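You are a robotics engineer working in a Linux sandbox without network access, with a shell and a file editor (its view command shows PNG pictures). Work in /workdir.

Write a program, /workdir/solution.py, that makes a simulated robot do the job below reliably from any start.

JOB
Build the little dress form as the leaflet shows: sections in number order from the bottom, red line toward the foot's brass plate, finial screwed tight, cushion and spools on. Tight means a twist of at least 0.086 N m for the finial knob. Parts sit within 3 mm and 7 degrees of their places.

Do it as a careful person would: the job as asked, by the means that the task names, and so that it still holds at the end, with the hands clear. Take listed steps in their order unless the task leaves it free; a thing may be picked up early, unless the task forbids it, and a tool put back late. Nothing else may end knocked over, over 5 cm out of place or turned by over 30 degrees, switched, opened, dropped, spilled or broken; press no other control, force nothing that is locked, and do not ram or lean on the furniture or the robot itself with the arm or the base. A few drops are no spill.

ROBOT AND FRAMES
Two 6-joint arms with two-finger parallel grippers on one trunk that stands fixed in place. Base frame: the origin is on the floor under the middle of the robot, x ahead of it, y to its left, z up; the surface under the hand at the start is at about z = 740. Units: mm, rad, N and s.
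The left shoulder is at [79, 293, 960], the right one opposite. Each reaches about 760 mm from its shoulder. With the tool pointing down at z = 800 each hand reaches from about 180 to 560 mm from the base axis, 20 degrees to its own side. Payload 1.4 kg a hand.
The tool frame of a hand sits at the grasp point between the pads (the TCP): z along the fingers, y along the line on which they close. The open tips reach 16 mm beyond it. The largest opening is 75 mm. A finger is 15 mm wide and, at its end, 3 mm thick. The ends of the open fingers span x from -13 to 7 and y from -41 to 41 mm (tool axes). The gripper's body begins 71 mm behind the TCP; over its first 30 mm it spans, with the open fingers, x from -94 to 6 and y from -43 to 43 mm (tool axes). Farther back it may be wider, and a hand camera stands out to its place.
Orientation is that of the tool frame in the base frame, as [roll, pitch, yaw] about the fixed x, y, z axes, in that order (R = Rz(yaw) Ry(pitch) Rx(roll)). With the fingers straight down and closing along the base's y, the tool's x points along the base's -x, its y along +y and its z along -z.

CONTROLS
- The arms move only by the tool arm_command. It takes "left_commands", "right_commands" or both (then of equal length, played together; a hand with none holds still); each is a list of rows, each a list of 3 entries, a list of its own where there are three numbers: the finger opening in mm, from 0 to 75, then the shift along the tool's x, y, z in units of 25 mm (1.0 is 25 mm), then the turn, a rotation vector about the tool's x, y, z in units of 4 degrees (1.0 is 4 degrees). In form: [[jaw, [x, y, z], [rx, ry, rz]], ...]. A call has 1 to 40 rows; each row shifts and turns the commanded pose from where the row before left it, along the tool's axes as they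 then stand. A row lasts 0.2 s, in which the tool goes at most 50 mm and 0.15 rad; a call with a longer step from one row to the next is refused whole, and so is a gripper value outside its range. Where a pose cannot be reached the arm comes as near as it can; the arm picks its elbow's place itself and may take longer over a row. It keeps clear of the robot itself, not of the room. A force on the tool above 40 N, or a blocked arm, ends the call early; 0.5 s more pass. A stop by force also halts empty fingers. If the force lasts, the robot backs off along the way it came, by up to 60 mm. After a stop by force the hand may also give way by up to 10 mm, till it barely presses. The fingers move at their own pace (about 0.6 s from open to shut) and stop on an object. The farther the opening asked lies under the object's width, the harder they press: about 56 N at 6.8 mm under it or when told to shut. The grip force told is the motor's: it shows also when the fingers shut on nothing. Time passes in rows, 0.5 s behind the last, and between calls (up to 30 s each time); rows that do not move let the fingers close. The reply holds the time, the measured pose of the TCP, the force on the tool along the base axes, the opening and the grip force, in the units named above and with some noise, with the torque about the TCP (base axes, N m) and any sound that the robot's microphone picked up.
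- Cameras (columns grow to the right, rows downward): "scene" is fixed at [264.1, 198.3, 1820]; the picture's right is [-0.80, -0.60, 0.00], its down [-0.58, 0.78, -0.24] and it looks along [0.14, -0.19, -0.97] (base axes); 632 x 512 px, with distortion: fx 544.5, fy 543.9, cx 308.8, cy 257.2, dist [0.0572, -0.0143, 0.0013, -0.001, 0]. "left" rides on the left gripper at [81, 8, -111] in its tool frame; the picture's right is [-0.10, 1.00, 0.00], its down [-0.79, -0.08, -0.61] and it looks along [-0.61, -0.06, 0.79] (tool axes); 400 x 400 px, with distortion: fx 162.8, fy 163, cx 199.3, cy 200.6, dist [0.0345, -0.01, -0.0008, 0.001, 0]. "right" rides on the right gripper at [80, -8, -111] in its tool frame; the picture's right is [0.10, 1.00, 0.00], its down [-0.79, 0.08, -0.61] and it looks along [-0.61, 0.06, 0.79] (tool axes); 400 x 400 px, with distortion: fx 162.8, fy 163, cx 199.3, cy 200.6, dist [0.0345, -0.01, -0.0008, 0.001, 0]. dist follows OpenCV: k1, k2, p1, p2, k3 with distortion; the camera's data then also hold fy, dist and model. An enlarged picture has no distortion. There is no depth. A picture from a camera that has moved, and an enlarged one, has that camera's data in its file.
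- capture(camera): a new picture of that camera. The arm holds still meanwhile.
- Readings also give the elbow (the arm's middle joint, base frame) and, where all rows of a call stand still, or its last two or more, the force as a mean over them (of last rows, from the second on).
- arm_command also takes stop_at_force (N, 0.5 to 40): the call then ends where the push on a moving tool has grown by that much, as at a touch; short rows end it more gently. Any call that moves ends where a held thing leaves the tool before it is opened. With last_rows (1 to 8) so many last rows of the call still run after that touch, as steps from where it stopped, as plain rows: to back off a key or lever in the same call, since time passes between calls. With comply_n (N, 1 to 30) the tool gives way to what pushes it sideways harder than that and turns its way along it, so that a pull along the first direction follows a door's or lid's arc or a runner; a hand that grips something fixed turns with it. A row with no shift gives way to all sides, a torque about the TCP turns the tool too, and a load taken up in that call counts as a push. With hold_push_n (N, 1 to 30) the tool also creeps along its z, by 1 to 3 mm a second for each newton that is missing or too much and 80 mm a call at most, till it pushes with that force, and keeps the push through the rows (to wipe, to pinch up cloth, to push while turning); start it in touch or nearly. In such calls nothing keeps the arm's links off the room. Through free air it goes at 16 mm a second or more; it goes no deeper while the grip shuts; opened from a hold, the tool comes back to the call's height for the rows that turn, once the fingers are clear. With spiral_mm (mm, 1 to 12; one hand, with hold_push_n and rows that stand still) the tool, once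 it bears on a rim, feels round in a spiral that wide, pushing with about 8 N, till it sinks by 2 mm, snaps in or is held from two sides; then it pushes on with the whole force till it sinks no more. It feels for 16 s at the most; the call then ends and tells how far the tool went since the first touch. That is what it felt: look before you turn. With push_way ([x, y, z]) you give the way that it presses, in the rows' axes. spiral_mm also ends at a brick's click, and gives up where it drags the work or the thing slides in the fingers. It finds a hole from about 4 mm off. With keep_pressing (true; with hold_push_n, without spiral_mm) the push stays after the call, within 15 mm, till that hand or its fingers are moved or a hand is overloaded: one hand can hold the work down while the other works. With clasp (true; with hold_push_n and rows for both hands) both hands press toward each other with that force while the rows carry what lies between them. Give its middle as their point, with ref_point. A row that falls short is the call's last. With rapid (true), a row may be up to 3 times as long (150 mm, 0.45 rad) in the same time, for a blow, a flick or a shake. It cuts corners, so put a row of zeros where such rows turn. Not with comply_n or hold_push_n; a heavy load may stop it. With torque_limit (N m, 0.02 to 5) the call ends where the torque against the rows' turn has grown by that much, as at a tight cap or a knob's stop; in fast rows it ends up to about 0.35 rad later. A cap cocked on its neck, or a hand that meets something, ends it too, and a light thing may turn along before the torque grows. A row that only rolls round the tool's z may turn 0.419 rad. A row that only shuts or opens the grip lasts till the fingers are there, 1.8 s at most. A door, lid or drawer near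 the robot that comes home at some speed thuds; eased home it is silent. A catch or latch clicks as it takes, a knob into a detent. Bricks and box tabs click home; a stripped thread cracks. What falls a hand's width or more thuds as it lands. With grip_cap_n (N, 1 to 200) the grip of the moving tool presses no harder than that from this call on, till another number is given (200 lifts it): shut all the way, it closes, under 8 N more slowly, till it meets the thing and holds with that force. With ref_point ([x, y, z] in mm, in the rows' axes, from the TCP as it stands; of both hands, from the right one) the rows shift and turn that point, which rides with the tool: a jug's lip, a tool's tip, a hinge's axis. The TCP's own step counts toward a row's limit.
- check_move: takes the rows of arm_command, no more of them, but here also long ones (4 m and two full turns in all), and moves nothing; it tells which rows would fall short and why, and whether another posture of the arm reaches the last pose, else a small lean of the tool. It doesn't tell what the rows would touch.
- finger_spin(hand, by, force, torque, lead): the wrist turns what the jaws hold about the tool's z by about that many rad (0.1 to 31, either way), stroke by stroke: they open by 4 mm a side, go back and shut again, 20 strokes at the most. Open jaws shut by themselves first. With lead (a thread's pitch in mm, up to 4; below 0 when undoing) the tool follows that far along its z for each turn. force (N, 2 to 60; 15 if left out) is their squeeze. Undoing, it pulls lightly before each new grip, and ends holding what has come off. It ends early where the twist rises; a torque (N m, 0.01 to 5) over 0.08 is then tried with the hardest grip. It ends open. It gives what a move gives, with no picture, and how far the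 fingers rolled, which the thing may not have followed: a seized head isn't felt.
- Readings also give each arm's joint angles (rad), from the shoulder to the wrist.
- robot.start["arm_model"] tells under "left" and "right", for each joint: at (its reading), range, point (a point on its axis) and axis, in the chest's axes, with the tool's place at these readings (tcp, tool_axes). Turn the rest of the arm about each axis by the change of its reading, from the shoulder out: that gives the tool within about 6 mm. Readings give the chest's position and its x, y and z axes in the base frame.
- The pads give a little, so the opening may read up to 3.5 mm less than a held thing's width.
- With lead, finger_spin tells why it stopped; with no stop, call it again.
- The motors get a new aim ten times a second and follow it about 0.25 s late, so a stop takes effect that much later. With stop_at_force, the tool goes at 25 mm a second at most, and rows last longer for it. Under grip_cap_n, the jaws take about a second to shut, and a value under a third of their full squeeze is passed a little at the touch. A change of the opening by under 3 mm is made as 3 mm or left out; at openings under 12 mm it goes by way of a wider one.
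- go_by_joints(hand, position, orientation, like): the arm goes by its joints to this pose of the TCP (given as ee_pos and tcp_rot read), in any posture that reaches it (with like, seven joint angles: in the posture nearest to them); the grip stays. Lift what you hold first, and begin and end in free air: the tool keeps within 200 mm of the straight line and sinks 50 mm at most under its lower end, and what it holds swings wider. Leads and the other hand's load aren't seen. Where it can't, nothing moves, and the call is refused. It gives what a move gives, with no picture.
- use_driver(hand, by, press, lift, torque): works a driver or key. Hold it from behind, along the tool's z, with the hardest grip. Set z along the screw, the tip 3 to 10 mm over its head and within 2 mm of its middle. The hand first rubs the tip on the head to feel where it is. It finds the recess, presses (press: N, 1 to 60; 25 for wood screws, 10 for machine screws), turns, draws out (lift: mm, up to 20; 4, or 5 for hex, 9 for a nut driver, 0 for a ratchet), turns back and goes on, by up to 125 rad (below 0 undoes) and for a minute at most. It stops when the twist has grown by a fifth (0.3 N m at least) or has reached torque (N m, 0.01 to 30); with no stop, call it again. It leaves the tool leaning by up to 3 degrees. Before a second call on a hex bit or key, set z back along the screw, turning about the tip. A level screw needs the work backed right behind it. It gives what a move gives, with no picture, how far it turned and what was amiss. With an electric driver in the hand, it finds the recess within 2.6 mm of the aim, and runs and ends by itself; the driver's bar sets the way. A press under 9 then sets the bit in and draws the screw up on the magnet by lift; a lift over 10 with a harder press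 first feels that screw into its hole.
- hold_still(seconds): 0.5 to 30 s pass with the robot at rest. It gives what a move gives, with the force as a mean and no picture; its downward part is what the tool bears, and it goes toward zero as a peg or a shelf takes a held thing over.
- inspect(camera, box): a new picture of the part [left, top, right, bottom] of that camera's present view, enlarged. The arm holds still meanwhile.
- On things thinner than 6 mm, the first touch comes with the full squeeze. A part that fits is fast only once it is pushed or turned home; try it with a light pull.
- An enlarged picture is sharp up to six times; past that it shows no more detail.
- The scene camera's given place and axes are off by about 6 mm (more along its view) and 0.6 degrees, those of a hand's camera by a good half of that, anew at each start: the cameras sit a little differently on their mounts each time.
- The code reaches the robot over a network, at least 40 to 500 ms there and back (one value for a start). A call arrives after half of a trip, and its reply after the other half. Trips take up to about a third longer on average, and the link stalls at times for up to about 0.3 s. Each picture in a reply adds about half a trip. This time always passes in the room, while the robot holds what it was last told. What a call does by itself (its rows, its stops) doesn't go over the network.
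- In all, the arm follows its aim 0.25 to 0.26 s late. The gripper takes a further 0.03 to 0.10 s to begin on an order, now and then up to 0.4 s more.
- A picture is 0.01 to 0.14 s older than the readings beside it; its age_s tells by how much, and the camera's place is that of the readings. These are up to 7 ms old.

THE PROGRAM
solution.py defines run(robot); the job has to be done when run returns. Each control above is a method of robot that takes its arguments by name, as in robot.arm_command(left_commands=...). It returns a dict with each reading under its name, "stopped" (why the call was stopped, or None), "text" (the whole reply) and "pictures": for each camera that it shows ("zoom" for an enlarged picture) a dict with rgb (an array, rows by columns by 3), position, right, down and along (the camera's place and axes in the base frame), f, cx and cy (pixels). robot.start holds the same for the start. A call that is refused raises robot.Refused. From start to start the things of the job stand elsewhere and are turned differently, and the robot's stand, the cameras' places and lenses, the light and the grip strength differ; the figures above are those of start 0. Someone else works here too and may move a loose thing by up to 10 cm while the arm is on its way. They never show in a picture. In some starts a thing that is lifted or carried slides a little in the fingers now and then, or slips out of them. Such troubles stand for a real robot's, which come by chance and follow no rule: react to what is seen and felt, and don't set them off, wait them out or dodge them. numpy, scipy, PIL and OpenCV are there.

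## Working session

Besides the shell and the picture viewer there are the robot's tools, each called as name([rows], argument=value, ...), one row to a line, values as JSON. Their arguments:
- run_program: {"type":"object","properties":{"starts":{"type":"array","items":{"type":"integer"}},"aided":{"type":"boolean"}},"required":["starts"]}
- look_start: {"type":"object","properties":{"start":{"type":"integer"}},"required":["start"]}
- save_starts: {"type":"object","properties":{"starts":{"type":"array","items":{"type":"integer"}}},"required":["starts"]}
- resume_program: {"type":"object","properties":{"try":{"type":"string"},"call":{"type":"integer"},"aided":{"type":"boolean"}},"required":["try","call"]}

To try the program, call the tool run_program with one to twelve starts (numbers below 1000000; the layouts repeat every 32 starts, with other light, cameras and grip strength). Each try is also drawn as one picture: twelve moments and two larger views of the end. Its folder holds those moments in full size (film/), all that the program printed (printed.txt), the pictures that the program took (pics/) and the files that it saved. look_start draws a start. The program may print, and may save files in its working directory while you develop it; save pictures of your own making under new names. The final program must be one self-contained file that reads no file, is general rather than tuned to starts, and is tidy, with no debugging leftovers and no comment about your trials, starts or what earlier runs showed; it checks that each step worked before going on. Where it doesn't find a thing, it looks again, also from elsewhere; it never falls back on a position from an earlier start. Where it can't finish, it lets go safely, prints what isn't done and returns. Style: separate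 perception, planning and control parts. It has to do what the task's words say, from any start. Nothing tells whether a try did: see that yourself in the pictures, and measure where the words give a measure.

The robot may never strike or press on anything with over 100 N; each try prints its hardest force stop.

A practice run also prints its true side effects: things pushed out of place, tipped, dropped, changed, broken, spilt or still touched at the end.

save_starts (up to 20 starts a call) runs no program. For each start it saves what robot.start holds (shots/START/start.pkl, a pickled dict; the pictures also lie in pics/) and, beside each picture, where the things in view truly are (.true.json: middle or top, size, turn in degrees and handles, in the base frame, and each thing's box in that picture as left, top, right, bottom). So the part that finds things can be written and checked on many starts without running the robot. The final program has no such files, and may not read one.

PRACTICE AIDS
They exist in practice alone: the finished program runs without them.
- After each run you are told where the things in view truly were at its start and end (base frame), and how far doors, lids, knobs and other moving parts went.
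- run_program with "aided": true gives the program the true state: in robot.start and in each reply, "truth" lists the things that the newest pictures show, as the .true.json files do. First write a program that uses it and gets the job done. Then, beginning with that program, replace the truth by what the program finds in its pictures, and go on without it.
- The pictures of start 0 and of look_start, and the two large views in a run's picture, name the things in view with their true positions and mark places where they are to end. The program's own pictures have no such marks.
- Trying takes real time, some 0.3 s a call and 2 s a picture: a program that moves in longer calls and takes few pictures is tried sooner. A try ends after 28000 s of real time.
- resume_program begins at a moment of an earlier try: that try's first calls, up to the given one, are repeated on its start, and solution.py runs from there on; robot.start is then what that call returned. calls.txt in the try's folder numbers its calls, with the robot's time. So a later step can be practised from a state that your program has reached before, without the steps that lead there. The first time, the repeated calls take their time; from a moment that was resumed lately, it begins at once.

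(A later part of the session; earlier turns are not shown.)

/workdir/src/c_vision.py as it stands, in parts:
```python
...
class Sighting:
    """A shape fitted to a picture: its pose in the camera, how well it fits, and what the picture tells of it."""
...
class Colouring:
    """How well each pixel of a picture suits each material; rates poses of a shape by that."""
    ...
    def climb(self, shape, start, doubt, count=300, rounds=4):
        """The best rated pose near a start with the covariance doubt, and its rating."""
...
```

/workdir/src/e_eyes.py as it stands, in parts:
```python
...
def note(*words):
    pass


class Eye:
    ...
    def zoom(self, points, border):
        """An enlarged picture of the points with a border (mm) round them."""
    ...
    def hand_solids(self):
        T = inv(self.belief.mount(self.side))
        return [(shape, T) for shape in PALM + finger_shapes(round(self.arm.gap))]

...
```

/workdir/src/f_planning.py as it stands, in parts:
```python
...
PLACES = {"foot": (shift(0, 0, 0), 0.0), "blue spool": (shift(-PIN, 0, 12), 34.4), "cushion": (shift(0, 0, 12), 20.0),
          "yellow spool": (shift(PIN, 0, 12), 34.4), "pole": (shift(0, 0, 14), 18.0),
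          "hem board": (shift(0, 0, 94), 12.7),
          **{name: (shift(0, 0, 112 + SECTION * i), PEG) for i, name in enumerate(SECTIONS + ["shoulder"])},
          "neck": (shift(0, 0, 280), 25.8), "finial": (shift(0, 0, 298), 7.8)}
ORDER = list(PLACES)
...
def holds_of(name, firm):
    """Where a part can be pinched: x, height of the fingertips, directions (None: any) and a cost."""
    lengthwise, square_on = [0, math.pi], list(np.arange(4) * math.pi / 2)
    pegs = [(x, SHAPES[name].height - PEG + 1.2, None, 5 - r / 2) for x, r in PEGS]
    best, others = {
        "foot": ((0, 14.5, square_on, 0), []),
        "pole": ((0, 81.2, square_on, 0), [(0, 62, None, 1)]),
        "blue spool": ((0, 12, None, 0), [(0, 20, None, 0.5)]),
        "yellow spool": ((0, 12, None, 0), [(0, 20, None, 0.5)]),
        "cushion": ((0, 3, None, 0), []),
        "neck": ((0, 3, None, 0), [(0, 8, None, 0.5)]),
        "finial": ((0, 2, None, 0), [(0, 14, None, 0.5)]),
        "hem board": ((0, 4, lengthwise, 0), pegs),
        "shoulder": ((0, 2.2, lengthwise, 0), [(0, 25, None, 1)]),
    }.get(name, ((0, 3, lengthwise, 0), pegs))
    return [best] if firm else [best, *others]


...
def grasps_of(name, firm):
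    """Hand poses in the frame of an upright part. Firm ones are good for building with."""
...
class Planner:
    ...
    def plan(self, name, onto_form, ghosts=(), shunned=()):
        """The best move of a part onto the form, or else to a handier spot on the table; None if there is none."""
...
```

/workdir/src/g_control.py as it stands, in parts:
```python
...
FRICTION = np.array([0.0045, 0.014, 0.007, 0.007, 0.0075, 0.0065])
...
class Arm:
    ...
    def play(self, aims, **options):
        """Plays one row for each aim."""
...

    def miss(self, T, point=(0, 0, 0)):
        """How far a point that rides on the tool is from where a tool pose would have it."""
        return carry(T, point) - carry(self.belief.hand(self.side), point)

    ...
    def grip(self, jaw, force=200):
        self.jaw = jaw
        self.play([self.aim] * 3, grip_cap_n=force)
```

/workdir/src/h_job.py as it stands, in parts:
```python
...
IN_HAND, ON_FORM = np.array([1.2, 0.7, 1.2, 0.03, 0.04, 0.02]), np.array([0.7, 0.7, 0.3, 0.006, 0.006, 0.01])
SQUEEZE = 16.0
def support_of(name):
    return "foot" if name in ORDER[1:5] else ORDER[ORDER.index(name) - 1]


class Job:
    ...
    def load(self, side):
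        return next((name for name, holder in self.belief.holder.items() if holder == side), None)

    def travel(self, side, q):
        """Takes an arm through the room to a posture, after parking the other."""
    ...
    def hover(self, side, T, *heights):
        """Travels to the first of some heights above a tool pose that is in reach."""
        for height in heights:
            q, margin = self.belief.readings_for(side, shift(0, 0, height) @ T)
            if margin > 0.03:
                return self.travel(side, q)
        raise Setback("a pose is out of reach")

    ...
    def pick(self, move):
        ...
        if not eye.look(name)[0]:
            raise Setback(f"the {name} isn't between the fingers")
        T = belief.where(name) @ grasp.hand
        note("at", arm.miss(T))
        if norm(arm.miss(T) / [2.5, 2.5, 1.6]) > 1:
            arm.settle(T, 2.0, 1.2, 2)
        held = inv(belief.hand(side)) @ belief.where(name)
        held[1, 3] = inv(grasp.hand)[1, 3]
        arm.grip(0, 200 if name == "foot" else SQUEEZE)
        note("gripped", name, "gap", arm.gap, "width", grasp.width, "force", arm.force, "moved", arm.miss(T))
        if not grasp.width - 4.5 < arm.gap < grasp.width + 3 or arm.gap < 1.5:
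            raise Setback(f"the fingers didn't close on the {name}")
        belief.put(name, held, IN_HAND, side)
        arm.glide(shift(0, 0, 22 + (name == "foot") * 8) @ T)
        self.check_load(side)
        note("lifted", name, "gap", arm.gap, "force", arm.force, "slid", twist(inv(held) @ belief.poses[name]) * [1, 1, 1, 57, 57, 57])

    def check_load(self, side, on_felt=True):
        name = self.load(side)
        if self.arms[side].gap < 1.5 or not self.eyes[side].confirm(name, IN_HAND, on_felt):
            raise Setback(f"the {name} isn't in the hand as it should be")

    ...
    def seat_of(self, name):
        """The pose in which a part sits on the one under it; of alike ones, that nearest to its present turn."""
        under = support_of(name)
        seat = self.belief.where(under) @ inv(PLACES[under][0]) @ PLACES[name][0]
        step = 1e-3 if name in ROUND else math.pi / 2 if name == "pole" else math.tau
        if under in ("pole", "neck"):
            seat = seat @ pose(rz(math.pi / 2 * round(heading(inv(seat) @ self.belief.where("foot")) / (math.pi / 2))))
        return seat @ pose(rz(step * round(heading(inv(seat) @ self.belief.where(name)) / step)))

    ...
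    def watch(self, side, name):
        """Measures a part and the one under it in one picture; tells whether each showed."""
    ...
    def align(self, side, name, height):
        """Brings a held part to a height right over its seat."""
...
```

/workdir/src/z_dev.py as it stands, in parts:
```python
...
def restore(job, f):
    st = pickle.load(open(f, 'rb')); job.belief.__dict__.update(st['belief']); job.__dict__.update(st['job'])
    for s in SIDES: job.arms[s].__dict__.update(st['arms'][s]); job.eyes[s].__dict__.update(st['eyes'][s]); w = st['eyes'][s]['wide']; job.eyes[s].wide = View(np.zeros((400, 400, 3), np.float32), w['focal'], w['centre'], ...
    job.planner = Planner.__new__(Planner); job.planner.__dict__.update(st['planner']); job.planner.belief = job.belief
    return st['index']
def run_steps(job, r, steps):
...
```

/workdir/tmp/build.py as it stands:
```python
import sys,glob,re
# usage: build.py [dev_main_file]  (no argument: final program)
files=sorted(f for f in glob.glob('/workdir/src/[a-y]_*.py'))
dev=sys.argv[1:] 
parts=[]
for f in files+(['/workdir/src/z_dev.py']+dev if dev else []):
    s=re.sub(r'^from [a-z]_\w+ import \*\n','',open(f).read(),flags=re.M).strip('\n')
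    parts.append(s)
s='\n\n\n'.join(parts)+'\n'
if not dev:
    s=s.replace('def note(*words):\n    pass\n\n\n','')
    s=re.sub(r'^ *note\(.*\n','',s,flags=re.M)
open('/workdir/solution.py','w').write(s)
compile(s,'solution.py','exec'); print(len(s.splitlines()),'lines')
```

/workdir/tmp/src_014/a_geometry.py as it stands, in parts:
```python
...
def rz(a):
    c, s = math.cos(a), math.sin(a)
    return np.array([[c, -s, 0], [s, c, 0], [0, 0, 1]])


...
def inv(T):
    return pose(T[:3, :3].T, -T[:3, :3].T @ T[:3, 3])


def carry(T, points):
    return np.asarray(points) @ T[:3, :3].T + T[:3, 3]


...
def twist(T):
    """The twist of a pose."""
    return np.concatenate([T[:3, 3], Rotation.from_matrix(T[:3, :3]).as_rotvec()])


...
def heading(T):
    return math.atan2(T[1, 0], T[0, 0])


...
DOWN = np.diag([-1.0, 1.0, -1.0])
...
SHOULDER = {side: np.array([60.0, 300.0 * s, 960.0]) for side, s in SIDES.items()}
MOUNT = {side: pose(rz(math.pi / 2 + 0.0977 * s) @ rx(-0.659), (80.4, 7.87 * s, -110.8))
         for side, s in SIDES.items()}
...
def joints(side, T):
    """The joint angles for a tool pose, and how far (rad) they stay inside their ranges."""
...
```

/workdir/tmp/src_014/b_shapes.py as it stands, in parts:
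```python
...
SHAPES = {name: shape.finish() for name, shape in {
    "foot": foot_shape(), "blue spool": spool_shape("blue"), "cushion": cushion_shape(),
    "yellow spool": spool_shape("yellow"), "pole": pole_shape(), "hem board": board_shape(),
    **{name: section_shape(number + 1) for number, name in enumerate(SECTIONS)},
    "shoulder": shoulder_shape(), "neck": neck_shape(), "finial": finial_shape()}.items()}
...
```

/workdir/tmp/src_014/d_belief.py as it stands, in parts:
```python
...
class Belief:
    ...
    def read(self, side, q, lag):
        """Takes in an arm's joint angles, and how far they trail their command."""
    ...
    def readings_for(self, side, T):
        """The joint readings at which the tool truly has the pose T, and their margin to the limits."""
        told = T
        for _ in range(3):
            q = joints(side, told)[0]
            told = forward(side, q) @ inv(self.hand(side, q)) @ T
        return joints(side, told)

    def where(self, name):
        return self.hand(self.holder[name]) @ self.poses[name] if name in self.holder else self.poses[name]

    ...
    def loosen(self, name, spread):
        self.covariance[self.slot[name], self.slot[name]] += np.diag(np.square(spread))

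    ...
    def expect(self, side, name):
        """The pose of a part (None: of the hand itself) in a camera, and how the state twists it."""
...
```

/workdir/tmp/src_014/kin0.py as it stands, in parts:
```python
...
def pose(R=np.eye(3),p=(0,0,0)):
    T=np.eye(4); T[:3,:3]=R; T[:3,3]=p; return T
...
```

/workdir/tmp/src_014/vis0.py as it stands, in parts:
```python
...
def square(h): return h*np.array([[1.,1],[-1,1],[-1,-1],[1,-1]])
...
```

```bash
cd /workdir; python3 - <<'E'
import re
p='src/h_job.py'; s=open(p).read()
s=s.replace('''arm.grip(0, 200 if name == "foot" else SQUEEZE)''','''arm.grip(0, SQUEEZE if grasp.width > 24 else 200)''')
s=s.replace('''    return "foot" if name in ORDER[1:5] else ORDER[ORDER.index(name) - 1]''','''    return "foot" if name in ORDER[1:5] else "shoulder" if name == "finial" else ORDER[ORDER.index(name) - 1]''')
s=s.replace('''if under in ("pole", "neck"):''','''if under == "pole":''')
open(p,'w').write(s)
p='src/g_control.py'; s=open(p).read()
s=s.replace('''    def miss(self''','''    def trace(self, poses, **options):
        """Plays one row for each true pose, leading each joint by its friction in the way that it moves."""
        path = np.array([self.belief.readings_for(self.side, T)[0] for T in poses])
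        leads = np.clip(np.diff([self.q, *path], axis=0) / 0.002, -1, 1) * FRICTION
        self.play(list(path + self.bias + leads), **options)

    def miss(self''')
open(p,'w').write(s)
E
cat > tmp/main_fin.py <<'E'
def steps(job):
    yield 'survey', job.survey
    yield 'foot', job.place_foot
    yield 'layout', job.lay_out
    job.built = ORDER[:ORDER.index('shoulder')]
    for n in ORDER[1:-1]: yield n, functools.partial(job.add, n)
    yield 'hover', functools.partial(fin_hover, job)
def fin_hover(job):
    global TILTS
    name = 'finial'; belief = job.belief
    TILTS = (0.58, 0.68); grasps_of.cache_clear()
    move = job.planner.plan(name, True)
    job.pick(move)
    side = move.side; arm = job.arms[side]; entry = PLACES[name][1]
    b = math.atan2(*(belief.where('shoulder')[:2, 3] - SHOULDER[side][:2])[::-1])
    T = move.target @ inv(belief.poses[name]); az = heading(T @ pose(DOWN))
    job.hover(side, move.target @ pose(rz(b + 0.75 - az)) @ inv(belief.poses[name]), entry + 20, entry + 12)
    job.check_load(side, False)
    belief.loosen('shoulder', ON_FORM * 2)
    note(job.watch(side, name))
    job.align(side, name, entry + 6)
def dev_main(job, r):
    run_steps(job, r, steps)
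E
python3 tmp/build.py tmp/main_fin.py; echo /workdir/runs/014_start0/ck_0538_section7.pkl > tmp/resume.txt; python3 -c "
import pickle,sys; sys.path.insert(0,'src')
st=pickle.load(open('runs/014_start0/ck_0538_section7.pkl','rb')); print(st['index'], st['job'], st['arms']['left'].keys(), st['planner'].keys(), st['planner']['fixtures'].shape)"; tail -20 runs/014_start0/log.txt | cut -c1-200
```

```text
1874 lines
15 {'busy': 'right', 'built': []} dict_keys(['side', 'jaw', 'camera_offsets', 'bias', 'aim', 'q', 'gap', 'force', 'stopped', 'fresh']) dict_keys(['fixtures', 'free', 'site']) (25938, 3)
    ~~~~~~~~^^^^^^^^
  File "solution.py", line 1713, in dev_main
    run_steps(job, r, steps)
    ~~~~~~~~~^^^^^^^^^^^^^^^
  File "solution.py", line 1702, in run_steps
    note('=====', tag); fn()
                        ~~^^
  File "solution.py", line 1590, in add
    self.fit(move)
    ~~~~~~~~^^^^^^
  File "solution.py", line 1541, in fit
    self.travel(side, self.above(side, belief.where(under) @ relative @ turn @ inv(belief.poses[name]),
                      ~~~~~~~~~~^^^^^^^^^^^^^^^^^^^^^^^^^^^^^^^^^^^^^^^^^^^^^^^^^^^^^^^^^^^^^^^^^^^^^^^
                                 entry + 30, entry + 20, entry + 12), 120)
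                                 ^^^^^^^^^^^^^^^^^^^^^^^^^^^^^^^^^^^
  File "solution.py", line 1468, in above
    raise Setback("a pose is out of reach")
<run_path>.Setback: a pose is out of reach
 
[c545 p186 t1164] cpu 54.17 
```

resume_program(try="014_start0", call=538, aided=true)

```text
start 0: the program ran to its end; ended at 1171 s after 11 calls; force stops 0; side effects: form shoulder is still touched; picture: runs/016_start0/film.png
truly, at the start (base frame, mm): iron foot middle [544.0, 72.0, 763.0], turned -90.0 degrees; pin cushion ring middle [523.0, 288.0, 750.0], turned -89.0 degrees; turned pole middle [451.0, 446.0, 786.0], turned 109.0 degrees; hem board middle [398.0, 20.0, 753.0], turned -178.0 degrees; hem section middle [514.0, -302.0, 754.0], turned -16.0 degrees; hip section middle [393.0, 153.0, 754.0], turned -154.0 degrees; seat section middle [400.0, -126.0, 755.0], turned -91.0 degrees; belly section middle [528.0, 429.0, 754.0], turned 45.0 degrees; waist section middle [370.0, -339.0, 754.0], turned 126.0 degrees; rib section middle [411.0, 285.0, 754.0], turned -62.0 degrees; bust section middle [666.0, -321.0, 754.0], turned 105.0 degrees; shoulder section middle [494.0, -173.0, 763.0], turned 70.0 degrees; neck piece middle [331.0, -183.0, 749.0], turned -70.0 degrees; short thread spool middle [404.0, -207.0, 756.0], turned -54.0 degrees; short thread spool middle [632.0, -236.0, 756.0], turned -86.0 degrees; finial knob middle [635.0, -25.0, 754.0], turned -107.0 degrees
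truly, at the end (base frame, mm): iron foot middle [357.0, -17.0, 763.0], turned -90.0 degrees; pin cushion ring middle [358.0, -18.0, 762.0], turned -167.0 degrees; turned pole middle [357.0, -17.0, 800.0], turned 0.0 degrees; hem board middle [359.0, -17.0, 847.0], turned -88.0 degrees; hem section middle [360.0, -17.0, 866.0], turned -88.0 degrees; hip section middle [360.0, -17.0, 887.0], turned -89.0 degrees; seat section middle [360.0, -17.0, 908.0], turned -88.0 degrees; belly section middle [358.0, -17.0, 929.0], turned -89.0 degrees; rib section middle [354.0, -17.0, 971.0], turned -89.0 degrees; bust section middle [354.0, -17.0, 992.0], turned -89.0 degrees; shoulder section middle [560.0, -183.0, 781.0], turned 152.0 degrees; neck piece middle [331.0, -183.0, 749.0], turned -70.0 degrees; short thread spool middle [358.0, 45.0, 768.0], turned 10.0 degrees; short thread spool middle [357.0, -80.0, 768.0], turned -30.0 degrees; finial knob middle [635.0, -25.0, 754.0], turned -107.0 degrees; pearl middle [438.0, 547.0, 750.0], turned -90.0 degrees
<run_path>.Setback: a pose is out of reach
```

```bash
cd /workdir; cut -c1-220 runs/016_start0/log.txt; tail -12 runs/016_start0/calls.txt | cut -c1-200; ls runs/016_start0/pics | tail -5
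```

```text
[c538 p0 t1148] RESUMED /workdir/runs/014_start0/ck_0538_section7.pkl 
[c538 p0 t1148] ===== shoulder 
[c538 p0 t1148] plan shoulder True right 4.34 0.48 
[c541 p1 t1155] measure shoulder q=0.95 n=365 px=0.27 True 3.20  chi=0
[c542 p2 t1155] measure finial q=0.91 n=47 px=1.11 True 1.39  chi=3
[c543 p2 t1161] settle [ 1.4 -0.  -0.5] 
[c545 p3 t1162] measure shoulder q=0.92 n=355 px=0.22 True 1.57  chi=1
[c545 p3 t1162] at [-0.2 -0.7 -2.2] 
[c546 p3 t1167] settle [1.3 0.4 0.9] 
[c547 p3 t1170] gripped shoulder gap 47.90 width 47.76 force [ 0.4 -0.4  0.2] moved [0.9 0.1 0.8] 
[c549 p4 t1171] measure shoulder q=0.93 n=350 px=0.25 True 4.22  chi=9
[c549 p4 t1171] lifted shoulder gap 45.90 force [ 0.1 -0.8 -0.9] slid [-0.1  0.  -2.5  6.1 -0.3 -1.2] 
[c549 p4 t1171] CRASH Traceback (most recent call last):
  File "solution.py", line 1816, in run
    dev_main(job, r)
    ~~~~~~~~^^^^^^^^
  File "solution.py", line 1874, in dev_main
    run_steps(job, r, steps)
    ~~~~~~~~~^^^^^^^^^^^^^^^
  File "solution.py", line 1847, in run_steps
    note('=====', tag); fn()
                        ~~^^
  File "solution.py", line 1734, in add
    self.fit(move)
    ~~~~~~~~^^^^^^
  File "solution.py", line 1685, in fit
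    self.hover(side, move.target @ inv(belief.poses[name]), entry + 26, entry + 18, entry + 12)
    ~~~~~~~~~~^^^^^^^^^^^^^^^^^^^^^^^^^^^^^^^^^^^^^^^^^^^^^^^^^^^^^^^^^^^^^^^^^^^^^^^^^^^^^^^^^
  File "solution.py", line 1512, in hover
    raise Setback("a pose is out of reach")
<run_path>.Setback: a pose is out of reach
 
[c549 p4 t1171] cpu 0.52 
538 1148.0 s inspect
539 1154.5 s arm_command
540 1155.4 s go_by_joints
541 1155.6 s inspect
542 1155.9 s capture
543 1161.1 s arm_command
544 1162.5 s arm_command
545 1162.7 s inspect
546 1166.9 s arm_command
547 1169.6 s arm_command
548 1171.1 s arm_command
549 1171.3 s inspect
601_right.png
604_zoom.json
604_zoom.png
608_zoom.json
608_zoom.png
```

View /workdir/runs/016_start0/film.png

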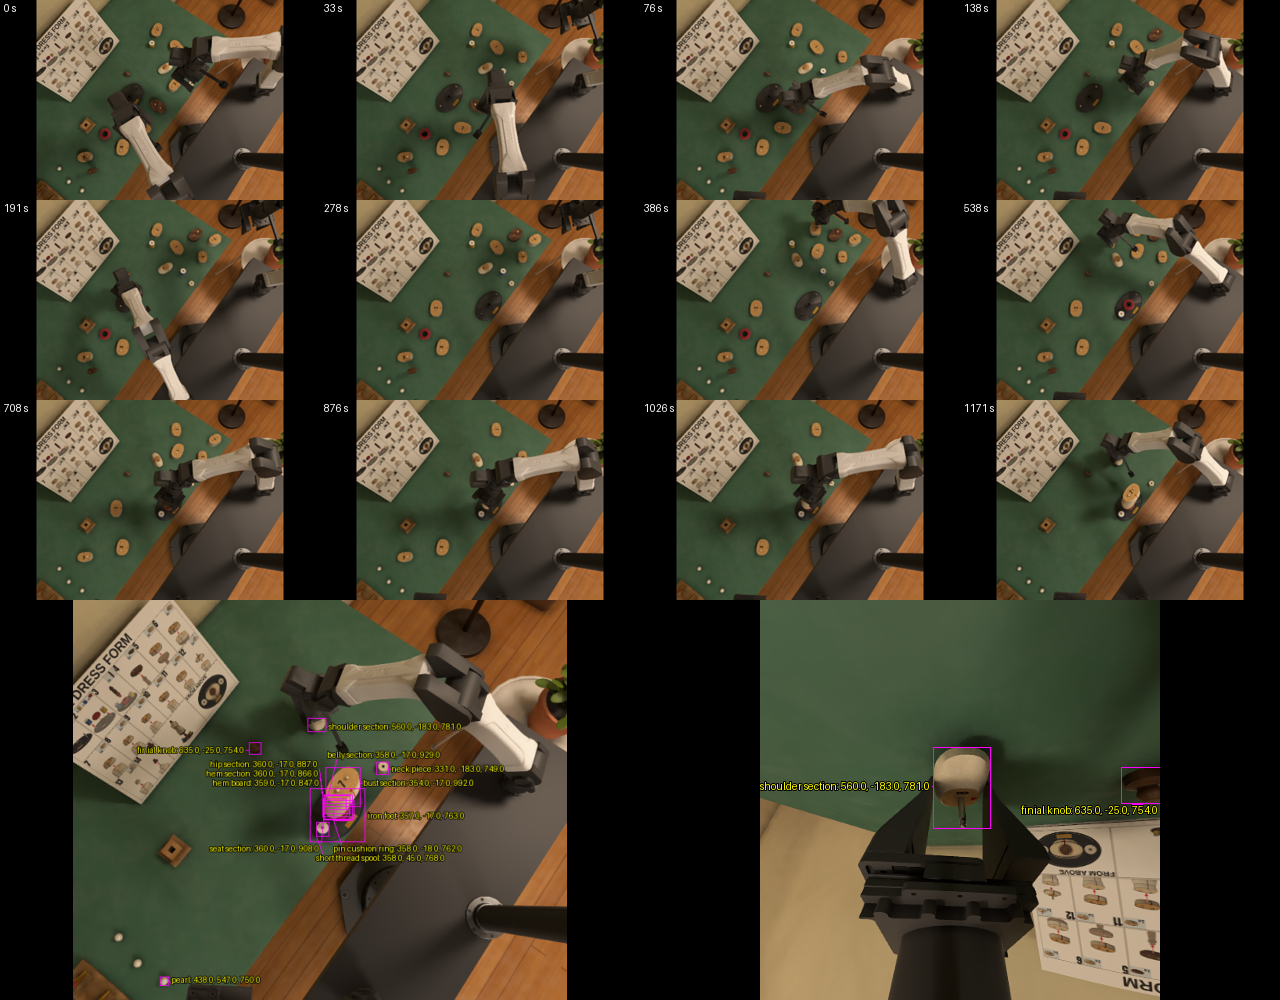

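```bash
cd /workdir; python3 - <<'E'
p='src/f_planning.py'; s=open(p).read()
s=s.replace('''"shoulder": ((0, 2.2, lengthwise, 0), [(0, 25, None, 1)]),''','''"shoulder": ((0, 24, None, 0), [(0, 30, None, 1)]),''')
open(p,'w').write(s)
E
python3 tmp/build.py tmp/main_fin.py
```

```text
1874 lines
```

resume_program(try="014_start0", call=538, aided=true)

```text
start 0: the program ran to its end; ended at 1270 s after 56 calls; force stops 0; side effects: none; picture: runs/017_start0/film.png
truly, at the start (base frame, mm): iron foot middle [544.0, 72.0, 763.0], turned -90.0 degrees; pin cushion ring middle [523.0, 288.0, 750.0], turned -89.0 degrees; turned pole middle [451.0, 446.0, 786.0], turned 109.0 degrees; hem board middle [398.0, 20.0, 753.0], turned -178.0 degrees; hem section middle [514.0, -302.0, 754.0], turned -16.0 degrees; hip section middle [393.0, 153.0, 754.0], turned -154.0 degrees; seat section middle [400.0, -126.0, 755.0], turned -91.0 degrees; belly section middle [528.0, 429.0, 754.0], turned 45.0 degrees; waist section middle [370.0, -339.0, 754.0], turned 126.0 degrees; rib section middle [411.0, 285.0, 754.0], turned -62.0 degrees; bust section middle [666.0, -321.0, 754.0], turned 105.0 degrees; shoulder section middle [494.0, -173.0, 763.0], turned 70.0 degrees; neck piece middle [331.0, -183.0, 749.0], turned -70.0 degrees; short thread spool middle [404.0, -207.0, 756.0], turned -54.0 degrees; short thread spool middle [632.0, -236.0, 756.0], turned -86.0 degrees; finial knob middle [635.0, -25.0, 754.0], turned -107.0 degrees
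truly, at the end (base frame, mm): iron foot middle [357.0, -17.0, 763.0], turned -90.0 degrees; pin cushion ring middle [358.0, -18.0, 762.0], turned -167.0 degrees; hem board middle [358.0, -17.0, 847.0], turned -88.0 degrees; hem section middle [360.0, -17.0, 866.0], turned -88.0 degrees; hip section middle [360.0, -17.0, 887.0], turned -89.0 degrees; seat section middle [360.0, -17.0, 908.0], turned -88.0 degrees; belly section middle [358.0, -17.0, 929.0], turned -89.0 degrees; bust section middle [354.0, -17.0, 992.0], turned -89.0 degrees; shoulder section middle [358.0, -17.0, 1022.0], turned -89.0 degrees; neck piece middle [359.0, -17.0, 1028.0], turned -98.0 degrees; short thread spool middle [358.0, 45.0, 768.0], turned 10.0 degrees; finial knob middle [635.0, -25.0, 754.0], turned -107.0 degrees; leaflet middle [876.0, 66.0, 873.0], turned -87.0 degrees; pearl middle [438.0, 547.0, 750.0], turned -90.0 degrees; pole block middle [623.0, 310.0, 753.0], turned -90.0 degrees; short diamond point middle [448.0, 660.0, 788.0], turned -90.0 degrees
<run_path>.Setback: the finial isn't where it was
```

```bash
cd /workdir; cut -c1-220 runs/017_start0/log.txt; ls runs/017_start0
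```

```text
[c538 p0 t1148] RESUMED /workdir/runs/014_start0/ck_0538_section7.pkl 
[c538 p0 t1148] ===== shoulder 
[c538 p0 t1148] plan shoulder True right 2.27 0.58 
[c541 p1 t1156] measure shoulder q=0.95 n=356 px=0.28 True 3.22  chi=1
[c543 p2 t1162] settle [-0.7  0.4 -2.9] 
[c544 p2 t1166] settle [ 0.9  0.2 -0.6] 
[c546 p3 t1167] measure shoulder q=0.93 n=327 px=0.22 True 1.64  chi=1
[c546 p3 t1167] at [-0.1  0.3  1. ] 
[c547 p3 t1169] gripped shoulder gap 5.00 width 5.80 force [-1.4 -0.2  1.1] moved [-0.6  1.1  1.2] 
[c549 p4 t1171] measure shoulder q=0.97 n=283 px=0.26 True 4.22  chi=0
[c549 p4 t1171] lifted shoulder gap 5.00 force [ 0.1 -0.7 -0.9] slid [-0.  -0.1  0.3 -0.1  0.1  0.2] 
[c551 p5 t1179] measure shoulder q=0.95 n=277 px=0.26 True 3.02  chi=0
[c552 p6 t1179] measure shoulder q=0.93 n=236 px=0.32 True 1.11  chi=0
[c552 p6 t1179] measure section 7 q=0.89 n=201 px=0.38 True 2.78  chi=0
[c554 p7 t1184] measure shoulder q=0.95 n=261 px=0.30 True 1.10  chi=0
[c554 p7 t1184] measure section 7 q=0.89 n=176 px=0.33 True 1.12  chi=5
[c554 p7 t1184] align [True, True] [-2.  -0.3 15.7  0.1  0.3  0.1] 
[c556 p8 t1189] measure shoulder q=0.95 n=264 px=0.29 True 1.10  chi=0
[c556 p8 t1189] measure section 7 q=0.92 n=168 px=0.32 True 0.84  chi=3
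[c556 p8 t1189] align [True, True] [ 0.3 -0.  12.1 -0.   0.  -0.2] 
[c557 p8 t1190] down 4.00 [ 0.8 -0.7  6.4] force [1.4 0.6 1. ] 
[c558 p8 t1195] CIRCLE 3.00 
[c558 p8 t1195] down 1.92 [ 0.2 -0.3  4.7] force [-0.1  1.1 -0.9] 
[c559 p8 t1200] CIRCLE 4.00 
[c559 p8 t1200] down 0.23 [-0.1 -0.   2.8] force [ 0.7  1.1 -0.1] 
[c560 p8 t1204] CIRCLE 5.00 
[c560 p8 t1204] down -1.68 [ 0.4 -0.7  0.3] force [ 0.1 -0.1 -0.3] 
[c561 p9 t1204] measure shoulder q=0.94 n=200 px=0.26 True 1.09  chi=0
[c561 p9 t1204] measure section 7 q=0.91 n=142 px=0.28 True 0.97  chi=2
[c561 p9 t1204] seated [0.  0.  0.7 0.3 0.1 0.2] 
[c564 p10 t1208] measure shoulder q=0.83 n=262 px=0.27 True 2.84  chi=1
[c564 p10 t1208] measure section 7 q=0.75 n=75 px=0.29 True 1.10  chi=2
[c564 p10 t1208] left [True, True] [ 0.4 -0.1  0.2 -0.2 -0.  -0.1] 
[c564 p10 t1208] ===== neck 
[c564 p10 t1208] plan neck True right 4.80 0.48 
[c566 p11 t1216] measure neck q=0.99 n=313 px=0.18 True 2.46  chi=2
[c567 p12 t1216] measure finial q=0.92 n=16 px=2.60 True 1.69  chi=1
[c568 p12 t1222] settle [-0.1  0.  -0.6] 
[c570 p13 t1223] measure neck q=0.91 n=287 px=0.15 True 1.43  chi=1
[c570 p13 t1223] at [0.2 0.8 0.6] 
[c571 p13 t1226] gripped neck gap 29.30 width 29.63 force [-0.3 -1.1  0.4] moved [0.5 0.5 1.6] 
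[c573 p14 t1228] measure neck q=0.72 n=202 px=0.16 True 2.83  chi=3
[c573 p14 t1228] lifted neck gap 29.30 force [-0.2  0.2 -0.6] slid [-0.  -0.   2.4 -1.2 -2.2 -0. ] 
[c575 p15 t1232] measure neck q=0.80 n=223 px=0.16 True 2.04  chi=0
[c576 p16 t1232] measure neck q=0.76 n=119 px=0.28 True 0.78  chi=0
[c576 p16 t1232] measure shoulder q=0.85 n=233 px=0.33 True 2.83  chi=0
[c578 p17 t1238] measure neck q=0.77 n=136 px=0.25 True 0.79  chi=0
[c578 p17 t1238] measure shoulder q=0.80 n=247 px=0.28 True 1.15  chi=2
[c578 p17 t1238] align [True, True] [-0.7  0.2 32.7  0.1  0.1  0. ] 
[c579 p17 t1239] down 21.80 [-0.2  1.  23.4] force [0.9 1.8 1.2] 
[c580 p17 t1240] down 18.40 [ 0.7 -0.2 20. ] force [1.7 2.  1.4] 
[c581 p17 t1242] down 15.05 [ 0.8  1.  17.7] force [1.9 1.2 2.1] 
[c582 p17 t1246] CIRCLE 3.00 
[c582 p17 t1246] down 13.24 [-1.  -0.7 11.7] force [0.4 0.7 0.9] 
[c583 p17 t1248] down 2.68 [ 1.2 -1.2  4.8] force [2.7 2.  1.3] 
[c584 p17 t1252] CIRCLE 4.00 
[c584 p17 t1252] down 0.25 [0.3 1.1 2.9] force [-0.1 -1.4  0.2] 
[c585 p17 t1257] CIRCLE 5.00 
[c585 p17 t1257] down -1.55 [1.3 1.4 1.8] force [-0.4 -0.7  0.2] 
[c586 p17 t1262] CIRCLE 6.00 
[c587 p18 t1262] measure neck q=0.74 n=127 px=0.23 True 0.78  chi=0
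[c587 p18 t1262] measure shoulder q=0.91 n=226 px=0.23 True 1.18  chi=8
[c587 p18 t1262] seated [ 0.6 -0.3  1.4  0.7 -0.3 -0. ] 
[c590 p19 t1265] measure neck q=0.66 n=95 px=0.23 True 2.49  chi=2
[c590 p19 t1265] measure shoulder q=0.88 n=186 px=0.23 True 1.06  chi=14
[c590 p19 t1265] left [True, True] [-0.  -0.2  0.1 -0.1  0.1 -0. ] 
[c590 p19 t1265] ===== hover 
[c590 p19 t1265] plan finial True right 3.68 0.68 
[c592 p20 t1269] measure finial q=0.10 n=30 px=0.17 False 2.73  chi=14
[c592 p20 t1269] measure finial q=0.31 n=31 px=0.17 False 6.93  chi=14
[c592 p20 t1269] measure finial q=0.29 n=29 px=0.17 False 14.51  chi=14
[c594 p22 t1269] identify [632.5 -25.  750. ] 11.166659 finial 0.91 r1.00 
[c594 p22 t1269] CRASH Traceback (most recent call last):
  File "solution.py", line 1816, in run
    dev_main(job, r)
    ~~~~~~~~^^^^^^^^
  File "solution.py", line 1874, in dev_main
    run_steps(job, r, steps)
    ~~~~~~~~~^^^^^^^^^^^^^^^
  File "solution.py", line 1847, in run_steps
    note('=====', tag); fn()
                        ~~^^
  File "solution.py", line 1864, in fin_hover
    job.pick(move)
    ~~~~~~~~^^^^^^
  File "solution.py", line 1552, in pick
    raise Setback(f"the {name} isn't where it was")
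<run_path>.Setback: the finial isn't where it was
 
[c594 p22 t1269] cpu 8.20 
calls.txt
ck_0564_shoulder.pkl
ck_0590_neck.pkl
film
film.png
log.pkl
log.txt
log_marks.pkl
pics
printed.txt
solution.py
```

```bash
cd /workdir; cat tmp/last.py; python3 tmp/last.py 017/0:-4:4
```

```text
import sys,glob,cv2,numpy as np
# last.py out run:first:count ...   (picture indices as in the log's p-number; negative = from the end)
ims=[]
for a in sys.argv[1:]:
    run,i,n=a.split(':'); i=int(i); n=int(n)
    d=glob.glob('/workdir/runs/'+run.replace('/','_start'))[0]
    fs=sorted([f for f in glob.glob(d+'/pics/*.png') if not f.split('/')[-1].startswith('000_')],key=lambda f:int(f.split('/')[-1].split('_')[0]))
    i=len(fs)+i if i<0 else i-1
    for k in range(i,min(i+n,len(fs))):
        im=cv2.resize(cv2.imread(fs[k]),(380,380),interpolation=cv2.INTER_AREA); im=(255*(im/255.)**0.75).astype(np.uint8); cv2.putText(im,'%s p%d'%(run,k+1),(4,16),0,0.55,(0,255,255),2); ims.append(im)
cols=min(len(ims),4 if len(ims)!=6 else 3)
while len(ims)%cols: ims.append(np.zeros_like(ims[0]))
cv2.imwrite('/workdir/tmp/o.png',np.vstack([np.hstack(ims[i:i+cols]) for i in range(0,len(ims),cols)]))
```

View /workdir/tmp/o.png

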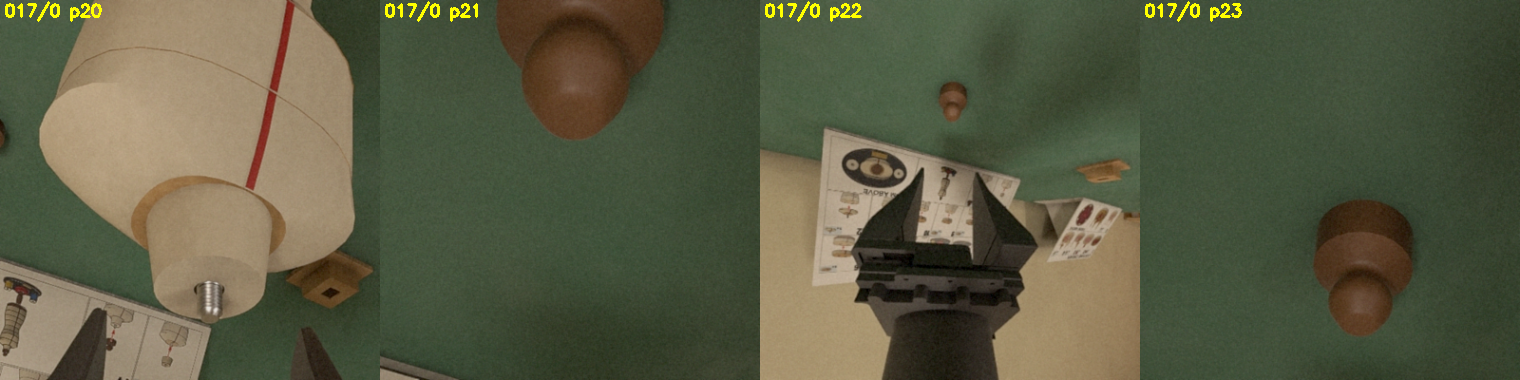

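```bash
cd /workdir; python3 - <<'E'
import pickle,sys,numpy as np
sys.path.insert(0,'src')
from h_job import *
np.set_printoptions(precision=2,suppress=True,linewidth=200)
L=pickle.load(open('runs/017_start0/log.pkl','rb'))
for name,k,r in L[-6:]:
    print(name, {a:(len(b) if 'commands' in a else b) for a,b in k.items()}, r.get('time'), r.get('right_ee_pos'), r.get('stopped'))
    for c,p in (r.get('pictures') or {}).items():
        cam=pose(np.array([p["right"],p["down"],p["along"]]).T,p["position"]); print('   cam tcp',(cam@inv(MOUNT['right']))[:3,3],p['f'],p['cx'],p['cy'],p.get('age_s'))
    if name=='arm_command': print(r['text'][:600]); print(np.array([row[1]+row[2] for row in k['right_commands']]))
E
```

```text
arm_command {'right_commands': 4} 1265.0 [362.2, -28.1, 1059.8] None
time: 1265.0
left_ee_pos: [250.5, 429.8, 1000.8]
left_tcp_rot: [3.141, 0.204, -2.546]
left_force: [-0.1, -0.2, -0.9]
left_torque: [0.0, 0.05, -0.02]
left_finger_gap: 70.6
left_grasp_force: 0.0
left_joint angles: [-0.597, -0.175, 0.0, 1.887, 1.225, 1.571, -0.002]
left_elbow: [39.2, 285.2, 1220.0]
right_ee_pos: [362.2, -28.1, 1059.8]
right_tcp_rot: [-3.14, 0.45, -2.63]
right_force: [-3.4, -3.0, -2.8]
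right_torque: [0.03, -0.02, 0.0]
right_finger_gap: 43.2
right_grasp_force: 0.0
right_joint angles: [0.752, 0.332, 0.0, 1.131, 1.241, 1.676, 0.216]
right_elbow: [136.9, -227.1, 1210.0]
right joints a
[[-0.11 -0.01 -0.16  0.   -0.02 -0.01]
 [-0.21 -0.03 -0.32  0.01 -0.04 -0.01]
 [-0.17 -0.   -0.34 -0.    0.   -0.  ]
 [-0.08 -0.   -0.17 -0.    0.   -0.  ]]
inspect {'camera': 'right', 'box': [149, 99, 244, 193]} None None None
   cam tcp [ 361.3   -27.16 1059.21] 687.2 211.9 427.4 0.047
arm_command {'right_commands': 13} 1268.8 [633.9, -26.5, 825.4] None
time: 1268.8
left_ee_pos: [250.4, 429.8, 1000.8]
left_tcp_rot: [3.141, 0.204, -2.546]
left_force: [-0.1, 0.4, -0.5]
left_torque: [0.01, -0.02, 0.02]
left_finger_gap: 70.6
left_grasp_force: 0.0
left_joint angles: [-0.597, -0.175, 0.0, 1.887, 1.225, 1.571, -0.002]
left_elbow: [39.2, 285.2, 1220.0]
right_ee_pos: [633.9, -26.5, 825.4]
right_tcp_rot: [-3.1, 0.653, -2.665]
right_force: [-0.1, -0.5, 0.7]
right_torque: [-0.02, 0.04, -0.05]
right_finger_gap: 48.2
right_grasp_force: 0.1
right_joint angles: [0.452, 1.279, 0.0, 0.504, 0.705, 1.597, -0.019]
right_elbow: [305.0, -180.9, 1035.9]
right joints
[[-0.34  0.02 -0.68 -0.01 -0.05 -0.  ]
 [-0.65 -0.31  0.04  0.01 -0.29  0.07]
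 [-0.66 -0.65  1.2   0.07 -0.44  0.11]
 [-0.54 -0.75  1.2   0.11 -0.44  0.09]
 [-0.41 -0.84  1.2   0.14 -0.45  0.07]
 [-0.28 -0.92  1.18  0.18 -0.45  0.05]
 [-0.15 -0.98  1.15  0.22 -0.45  0.03]
 [-0.16 -0.45  1.33  0.1  -0.21  0.  ]
 [-0.1   0.02  1.51 -0.01 -0.02 -0.01]
 [ 0.08  0.02  1.52 -0.01 -0.02 -0.01]
 [ 0.25  0.02  1.5  -0.01 -0.02 -0.01]
 [ 0.42  0.02  1.46 -0.01 -0.02 -0.01]
 [ 0.27  0.01  0.71 -0.01 -0.01 -0.  ]]
inspect {'camera': 'right', 'box': [168, 78, 239, 148]} None None None
   cam tcp [636.15 -24.88 827.75] 922.2 176.6 688.7 0.025
capture {'camera': 'right'} None None None
   cam tcp [636.09 -25.06 824.8 ] 162.8 199.3 200.6 0.05
inspect {'camera': 'right', 'box': [137, 36, 248, 146]} None None None
   cam tcp [635.63 -25.13 823.77] 590.9 224.6 588.7 0.025
```

```bash
cd /workdir; python3 - <<'E'
import pickle,sys,numpy as np
sys.path.insert(0,'src')
from h_job import *
np.set_printoptions(precision=3,suppress=True,linewidth=200)
L=pickle.load(open('runs/017_start0/log.pkl','rb'))
for name,k,r in L[-4:]:
    print(name, r.get('right_joint angles'), r['text'][-500:] if name!='arm_command' else r['text'][560:])
    for c,p in (r.get('pictures') or {}).items():
        cam=pose(np.array([p["right"],p["down"],p["along"]]).T,p["position"]); print('   q',joints('right',cam@inv(MOUNT['right']))[0]); x=carry(inv(cam),[635,-25,760]); print('   ball',x/x[2],x[2])
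    for t in r.get('truth') or []:
        if 'finial' in t['name']: print(t)
E
```

```text
arm_command [0.452, 1.279, 0.0, 0.504, 0.705, 1.597, -0.019] ow: [305.0, -180.9, 1035.9]
right joints allow a turn about the tool's z of: [2.094, -2.094]
chest position: [0.1, -0.1, 960.2]
chest axes: [[1.0, 0.0, 0.0], [0.0, 1.0, 0.0], [0.0, 0.0, 1.0]]
{'name': 'finial knob', 'centre': [635.0, -25.0, 754.0], 'size': [28.0, 28.0, 28.0], 'yaw': -107.0, 'tilt': 0, 'foot_top_z': [740.0, 768.0]}
inspect None 5.66 times; it has an f, cx and cy of its own
   q [ 0.454  1.273 -1.057 -0.882  0.028 -0.018]
   ball [ 0.045 -0.455  1.   ] 152.73815999999997
{'name': 'finial knob', 'centre': [635.0, -25.0, 754.0], 'size': [28.0, 28.0, 28.0], 'yaw': -107.0, 'tilt': 0, 'foot_top_z': [740.0, 768.0]}
capture None taken
   q [ 0.454  1.274 -1.048 -0.891  0.027 -0.018]
   ball [ 0.043 -0.438  1.   ] 152.22072000000006
{'name': 'finial knob', 'centre': [635.0, -25.0, 754.0], 'size': [28.0, 28.0, 28.0], 'yaw': -107.0, 'tilt': 0, 'foot_top_z': [740.0, 768.0]}
inspect None 3.63 times; it has an f, cx and cy of its own
   q [ 0.454  1.274 -1.046 -0.891  0.028 -0.018]
   ball [ 0.041 -0.43   1.   ] 152.55344
{'name': 'finial knob', 'centre': [635.0, -25.0, 754.0], 'size': [28.0, 28.0, 28.0], 'yaw': -107.0, 'tilt': 0, 'foot_top_z': [740.0, 768.0]}
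```

```bash
cd /workdir; cat > tmp/main_swing.py <<'E'
def dev_main(job, r):
    restore(job, '/workdir/runs/017_start0/ck_0590_neck.pkl'); r.n = 590
    global TILTS
    name = 'finial'; belief = job.belief
    TILTS = (0.58, 0.68); grasps_of.cache_clear()
    move = job.planner.plan(name, True); side = move.side; arm = job.arms[side]; eye = job.eyes[side]
    q0 = arm.q.copy()
    for rep in range(2):
        arm.jaw = move.grasp.opening
        job.hover(side, belief.where(name) @ move.grasp.hand, 60)
        note('end', arm.q * 1000, r.t)
        out = []
        for k in range(6):
            view = eye.zoom(carry(belief.where(name), SHAPES[name].vertices), 50); q = arm.q.copy()
            seen, slopes = belief.expect(side, name)
            out.append((view, seen, q, r.log[-1][2]['pictures']['zoom']['age_s']))
        for view, seen, q, age in out:
            D = np.diag(np.square([25, 25, 10, .05, .05, .01]))
            start = Colouring(view, eye.felt, eye.hand_solids()).climb(SHAPES[name], seen, D, 1000, 6)[0]
            s = Sighting(view, SHAPES[name], start, D / 9, eye.hand_solids(), True, 4.0)
            note(q * 1000, age, s, s.pose[:3, 3] - seen[:3, 3], twist(s.pose @ inv(seen))[3:] * 57)
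        job.travel(side, q0)
E
python3 tmp/build.py tmp/main_swing.py
```

```text
1873 lines
```

resume_program(try="017_start0", call=590)

```text
start 0: the program ran to its end; ended at 1270 s after 7 calls; force stops 0; side effects: none; picture: runs/018_start0/film.png
truly, at the start (base frame, mm): iron foot middle [544.0, 72.0, 763.0], turned -90.0 degrees; pin cushion ring middle [523.0, 288.0, 750.0], turned -89.0 degrees; turned pole middle [451.0, 446.0, 786.0], turned 109.0 degrees; hem board middle [398.0, 20.0, 753.0], turned -178.0 degrees; hem section middle [514.0, -302.0, 754.0], turned -16.0 degrees; hip section middle [393.0, 153.0, 754.0], turned -154.0 degrees; seat section middle [400.0, -126.0, 755.0], turned -91.0 degrees; belly section middle [528.0, 429.0, 754.0], turned 45.0 degrees; waist section middle [370.0, -339.0, 754.0], turned 126.0 degrees; rib section middle [411.0, 285.0, 754.0], turned -62.0 degrees; bust section middle [666.0, -321.0, 754.0], turned 105.0 degrees; shoulder section middle [494.0, -173.0, 763.0], turned 70.0 degrees; neck piece middle [331.0, -183.0, 749.0], turned -70.0 degrees; short thread spool middle [404.0, -207.0, 756.0], turned -54.0 degrees; short thread spool middle [632.0, -236.0, 756.0], turned -86.0 degrees; finial knob middle [635.0, -25.0, 754.0], turned -107.0 degrees
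truly, at the end (base frame, mm): iron foot middle [357.0, -17.0, 763.0], turned -90.0 degrees; pin cushion ring middle [358.0, -18.0, 762.0], turned -167.0 degrees; hem board middle [358.0, -17.0, 847.0], turned -88.0 degrees; hem section middle [360.0, -17.0, 866.0], turned -88.0 degrees; hip section middle [360.0, -17.0, 887.0], turned -89.0 degrees; seat section middle [360.0, -17.0, 908.0], turned -88.0 degrees; belly section middle [358.0, -17.0, 929.0], turned -89.0 degrees; bust section middle [354.0, -17.0, 992.0], turned -89.0 degrees; shoulder section middle [358.0, -17.0, 1022.0], turned -89.0 degrees; neck piece middle [359.0, -17.0, 1028.0], turned -98.0 degrees; short thread spool middle [358.0, 45.0, 768.0], turned 10.0 degrees; finial knob middle [635.0, -25.0, 754.0], turned -107.0 degrees; leaflet middle [876.0, 66.0, 873.0], turned -87.0 degrees; pearl middle [438.0, 547.0, 750.0], turned -90.0 degrees; pole block middle [623.0, 310.0, 753.0], turned -90.0 degrees; short diamond point middle [448.0, 660.0, 788.0], turned -90.0 degrees
ValueError: The truth value of an array with more than one element is ambiguous. Use a.any() or a.all()
```

```bash
cd /workdir; cut -c1-220 runs/018_start0/log.txt; tail -22 runs/018_start0/calls.txt
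```

```text
[c590 p0 t1265] plan finial True right 3.68 0.68 
[c591 p0 t1269] end [  452.   1265.  -1053.8  -895.8    26.2   -19. ] 1268.80 
[c597 p6 t1269] CRASH Traceback (most recent call last):
  File "solution.py", line 1816, in run
    dev_main(job, r)
    ~~~~~~~~^^^^^^^^
  File "solution.py", line 1872, in dev_main
    note(q * 1000, age, s, s.pose[:3, 3] - seen[:3, 3], twist(s.pose @ inv(seen))[3:] * 57)
    ~~~~^^^^^^^^^^^^^^^^^^^^^^^^^^^^^^^^^^^^^^^^^^^^^^^^^^^^^^^^^^^^^^^^^^^^^^^^^^^^^^^^^^^
  File "solution.py", line 1785, in _note
    if words[0] in ('measure', 'fingers'): extra = ' chi=%.0f' % getattr(DEV['job'].belief, 'surprise', -1)
       ^^^^^^^^^^^^^^^^^^^^^^^^^^^^^^^^^^
ValueError: The truth value of an array with more than one element is ambiguous. Use a.any() or a.all()
 
[c597 p6 t1269] cpu 0.39 
576 1232.9 s inspect
577 1237.7 s arm_command
578 1237.9 s inspect
579 1239.3 s arm_command
580 1240.4 s arm_command
581 1241.5 s arm_command
582 1246.2 s arm_command
583 1247.5 s arm_command
584 1252.2 s arm_command
585 1256.9 s arm_command
586 1261.6 s arm_command
587 1261.8 s inspect
588 1263.5 s arm_command
589 1265.0 s arm_command
590 1265.2 s inspect
591 1268.8 s arm_command
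592 1269.0 s inspect
593 1269.3 s inspect
594 1269.5 s inspect
595 1269.8 s inspect
596 1270.0 s inspect
597 1270.3 s inspect
```

```bash
cd /workdir; sed -i "s/if words\[0\] in ('measure', 'fingers')/if str(words[0]) in ('measure', 'fingers')/" src/z_dev.py; python3 tmp/last.py 018/0:-6:6; python3 - <<'E'
import pickle,sys,numpy as np
sys.path.insert(0,'src')
from h_job import *
np.set_printoptions(precision=3,suppress=True,linewidth=200)
L=pickle.load(open('runs/018_start0/log.pkl','rb'))
for name,k,r in L[-6:]:
    for c,p in (r.get('pictures') or {}).items():
        cam=pose(np.array([p["right"],p["down"],p["along"]]).T,p["position"]); x=carry(inv(cam),[635,-25,760]);print('   q',joints('right',cam@inv(MOUNT['right']))[0],'   ball',(x/x[2]*p['f']+[p['cx'],p['cy'],0])[:2]*.95,p['age_s'])
E
```

```text
   q [ 0.452  1.26  -1.033 -0.905  0.027 -0.018]    ball [198.169 250.228] 0.019
   q [ 0.452  1.261 -1.034 -0.905  0.027 -0.018]    ball [199.564 238.991] 0.041
   q [ 0.453  1.261 -1.027 -0.904  0.027 -0.017]    ball [197.106 249.423] 0.033
   q [ 0.453  1.261 -1.027 -0.904  0.027 -0.017]    ball [198.465 237.84 ] 0.048
   q [ 0.453  1.26  -1.026 -0.905  0.027 -0.017]    ball [198.301 238.053] 0.051
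   q [ 0.453  1.26  -1.026 -0.905  0.027 -0.017]    ball [198.276 237.04 ] 0.019
```

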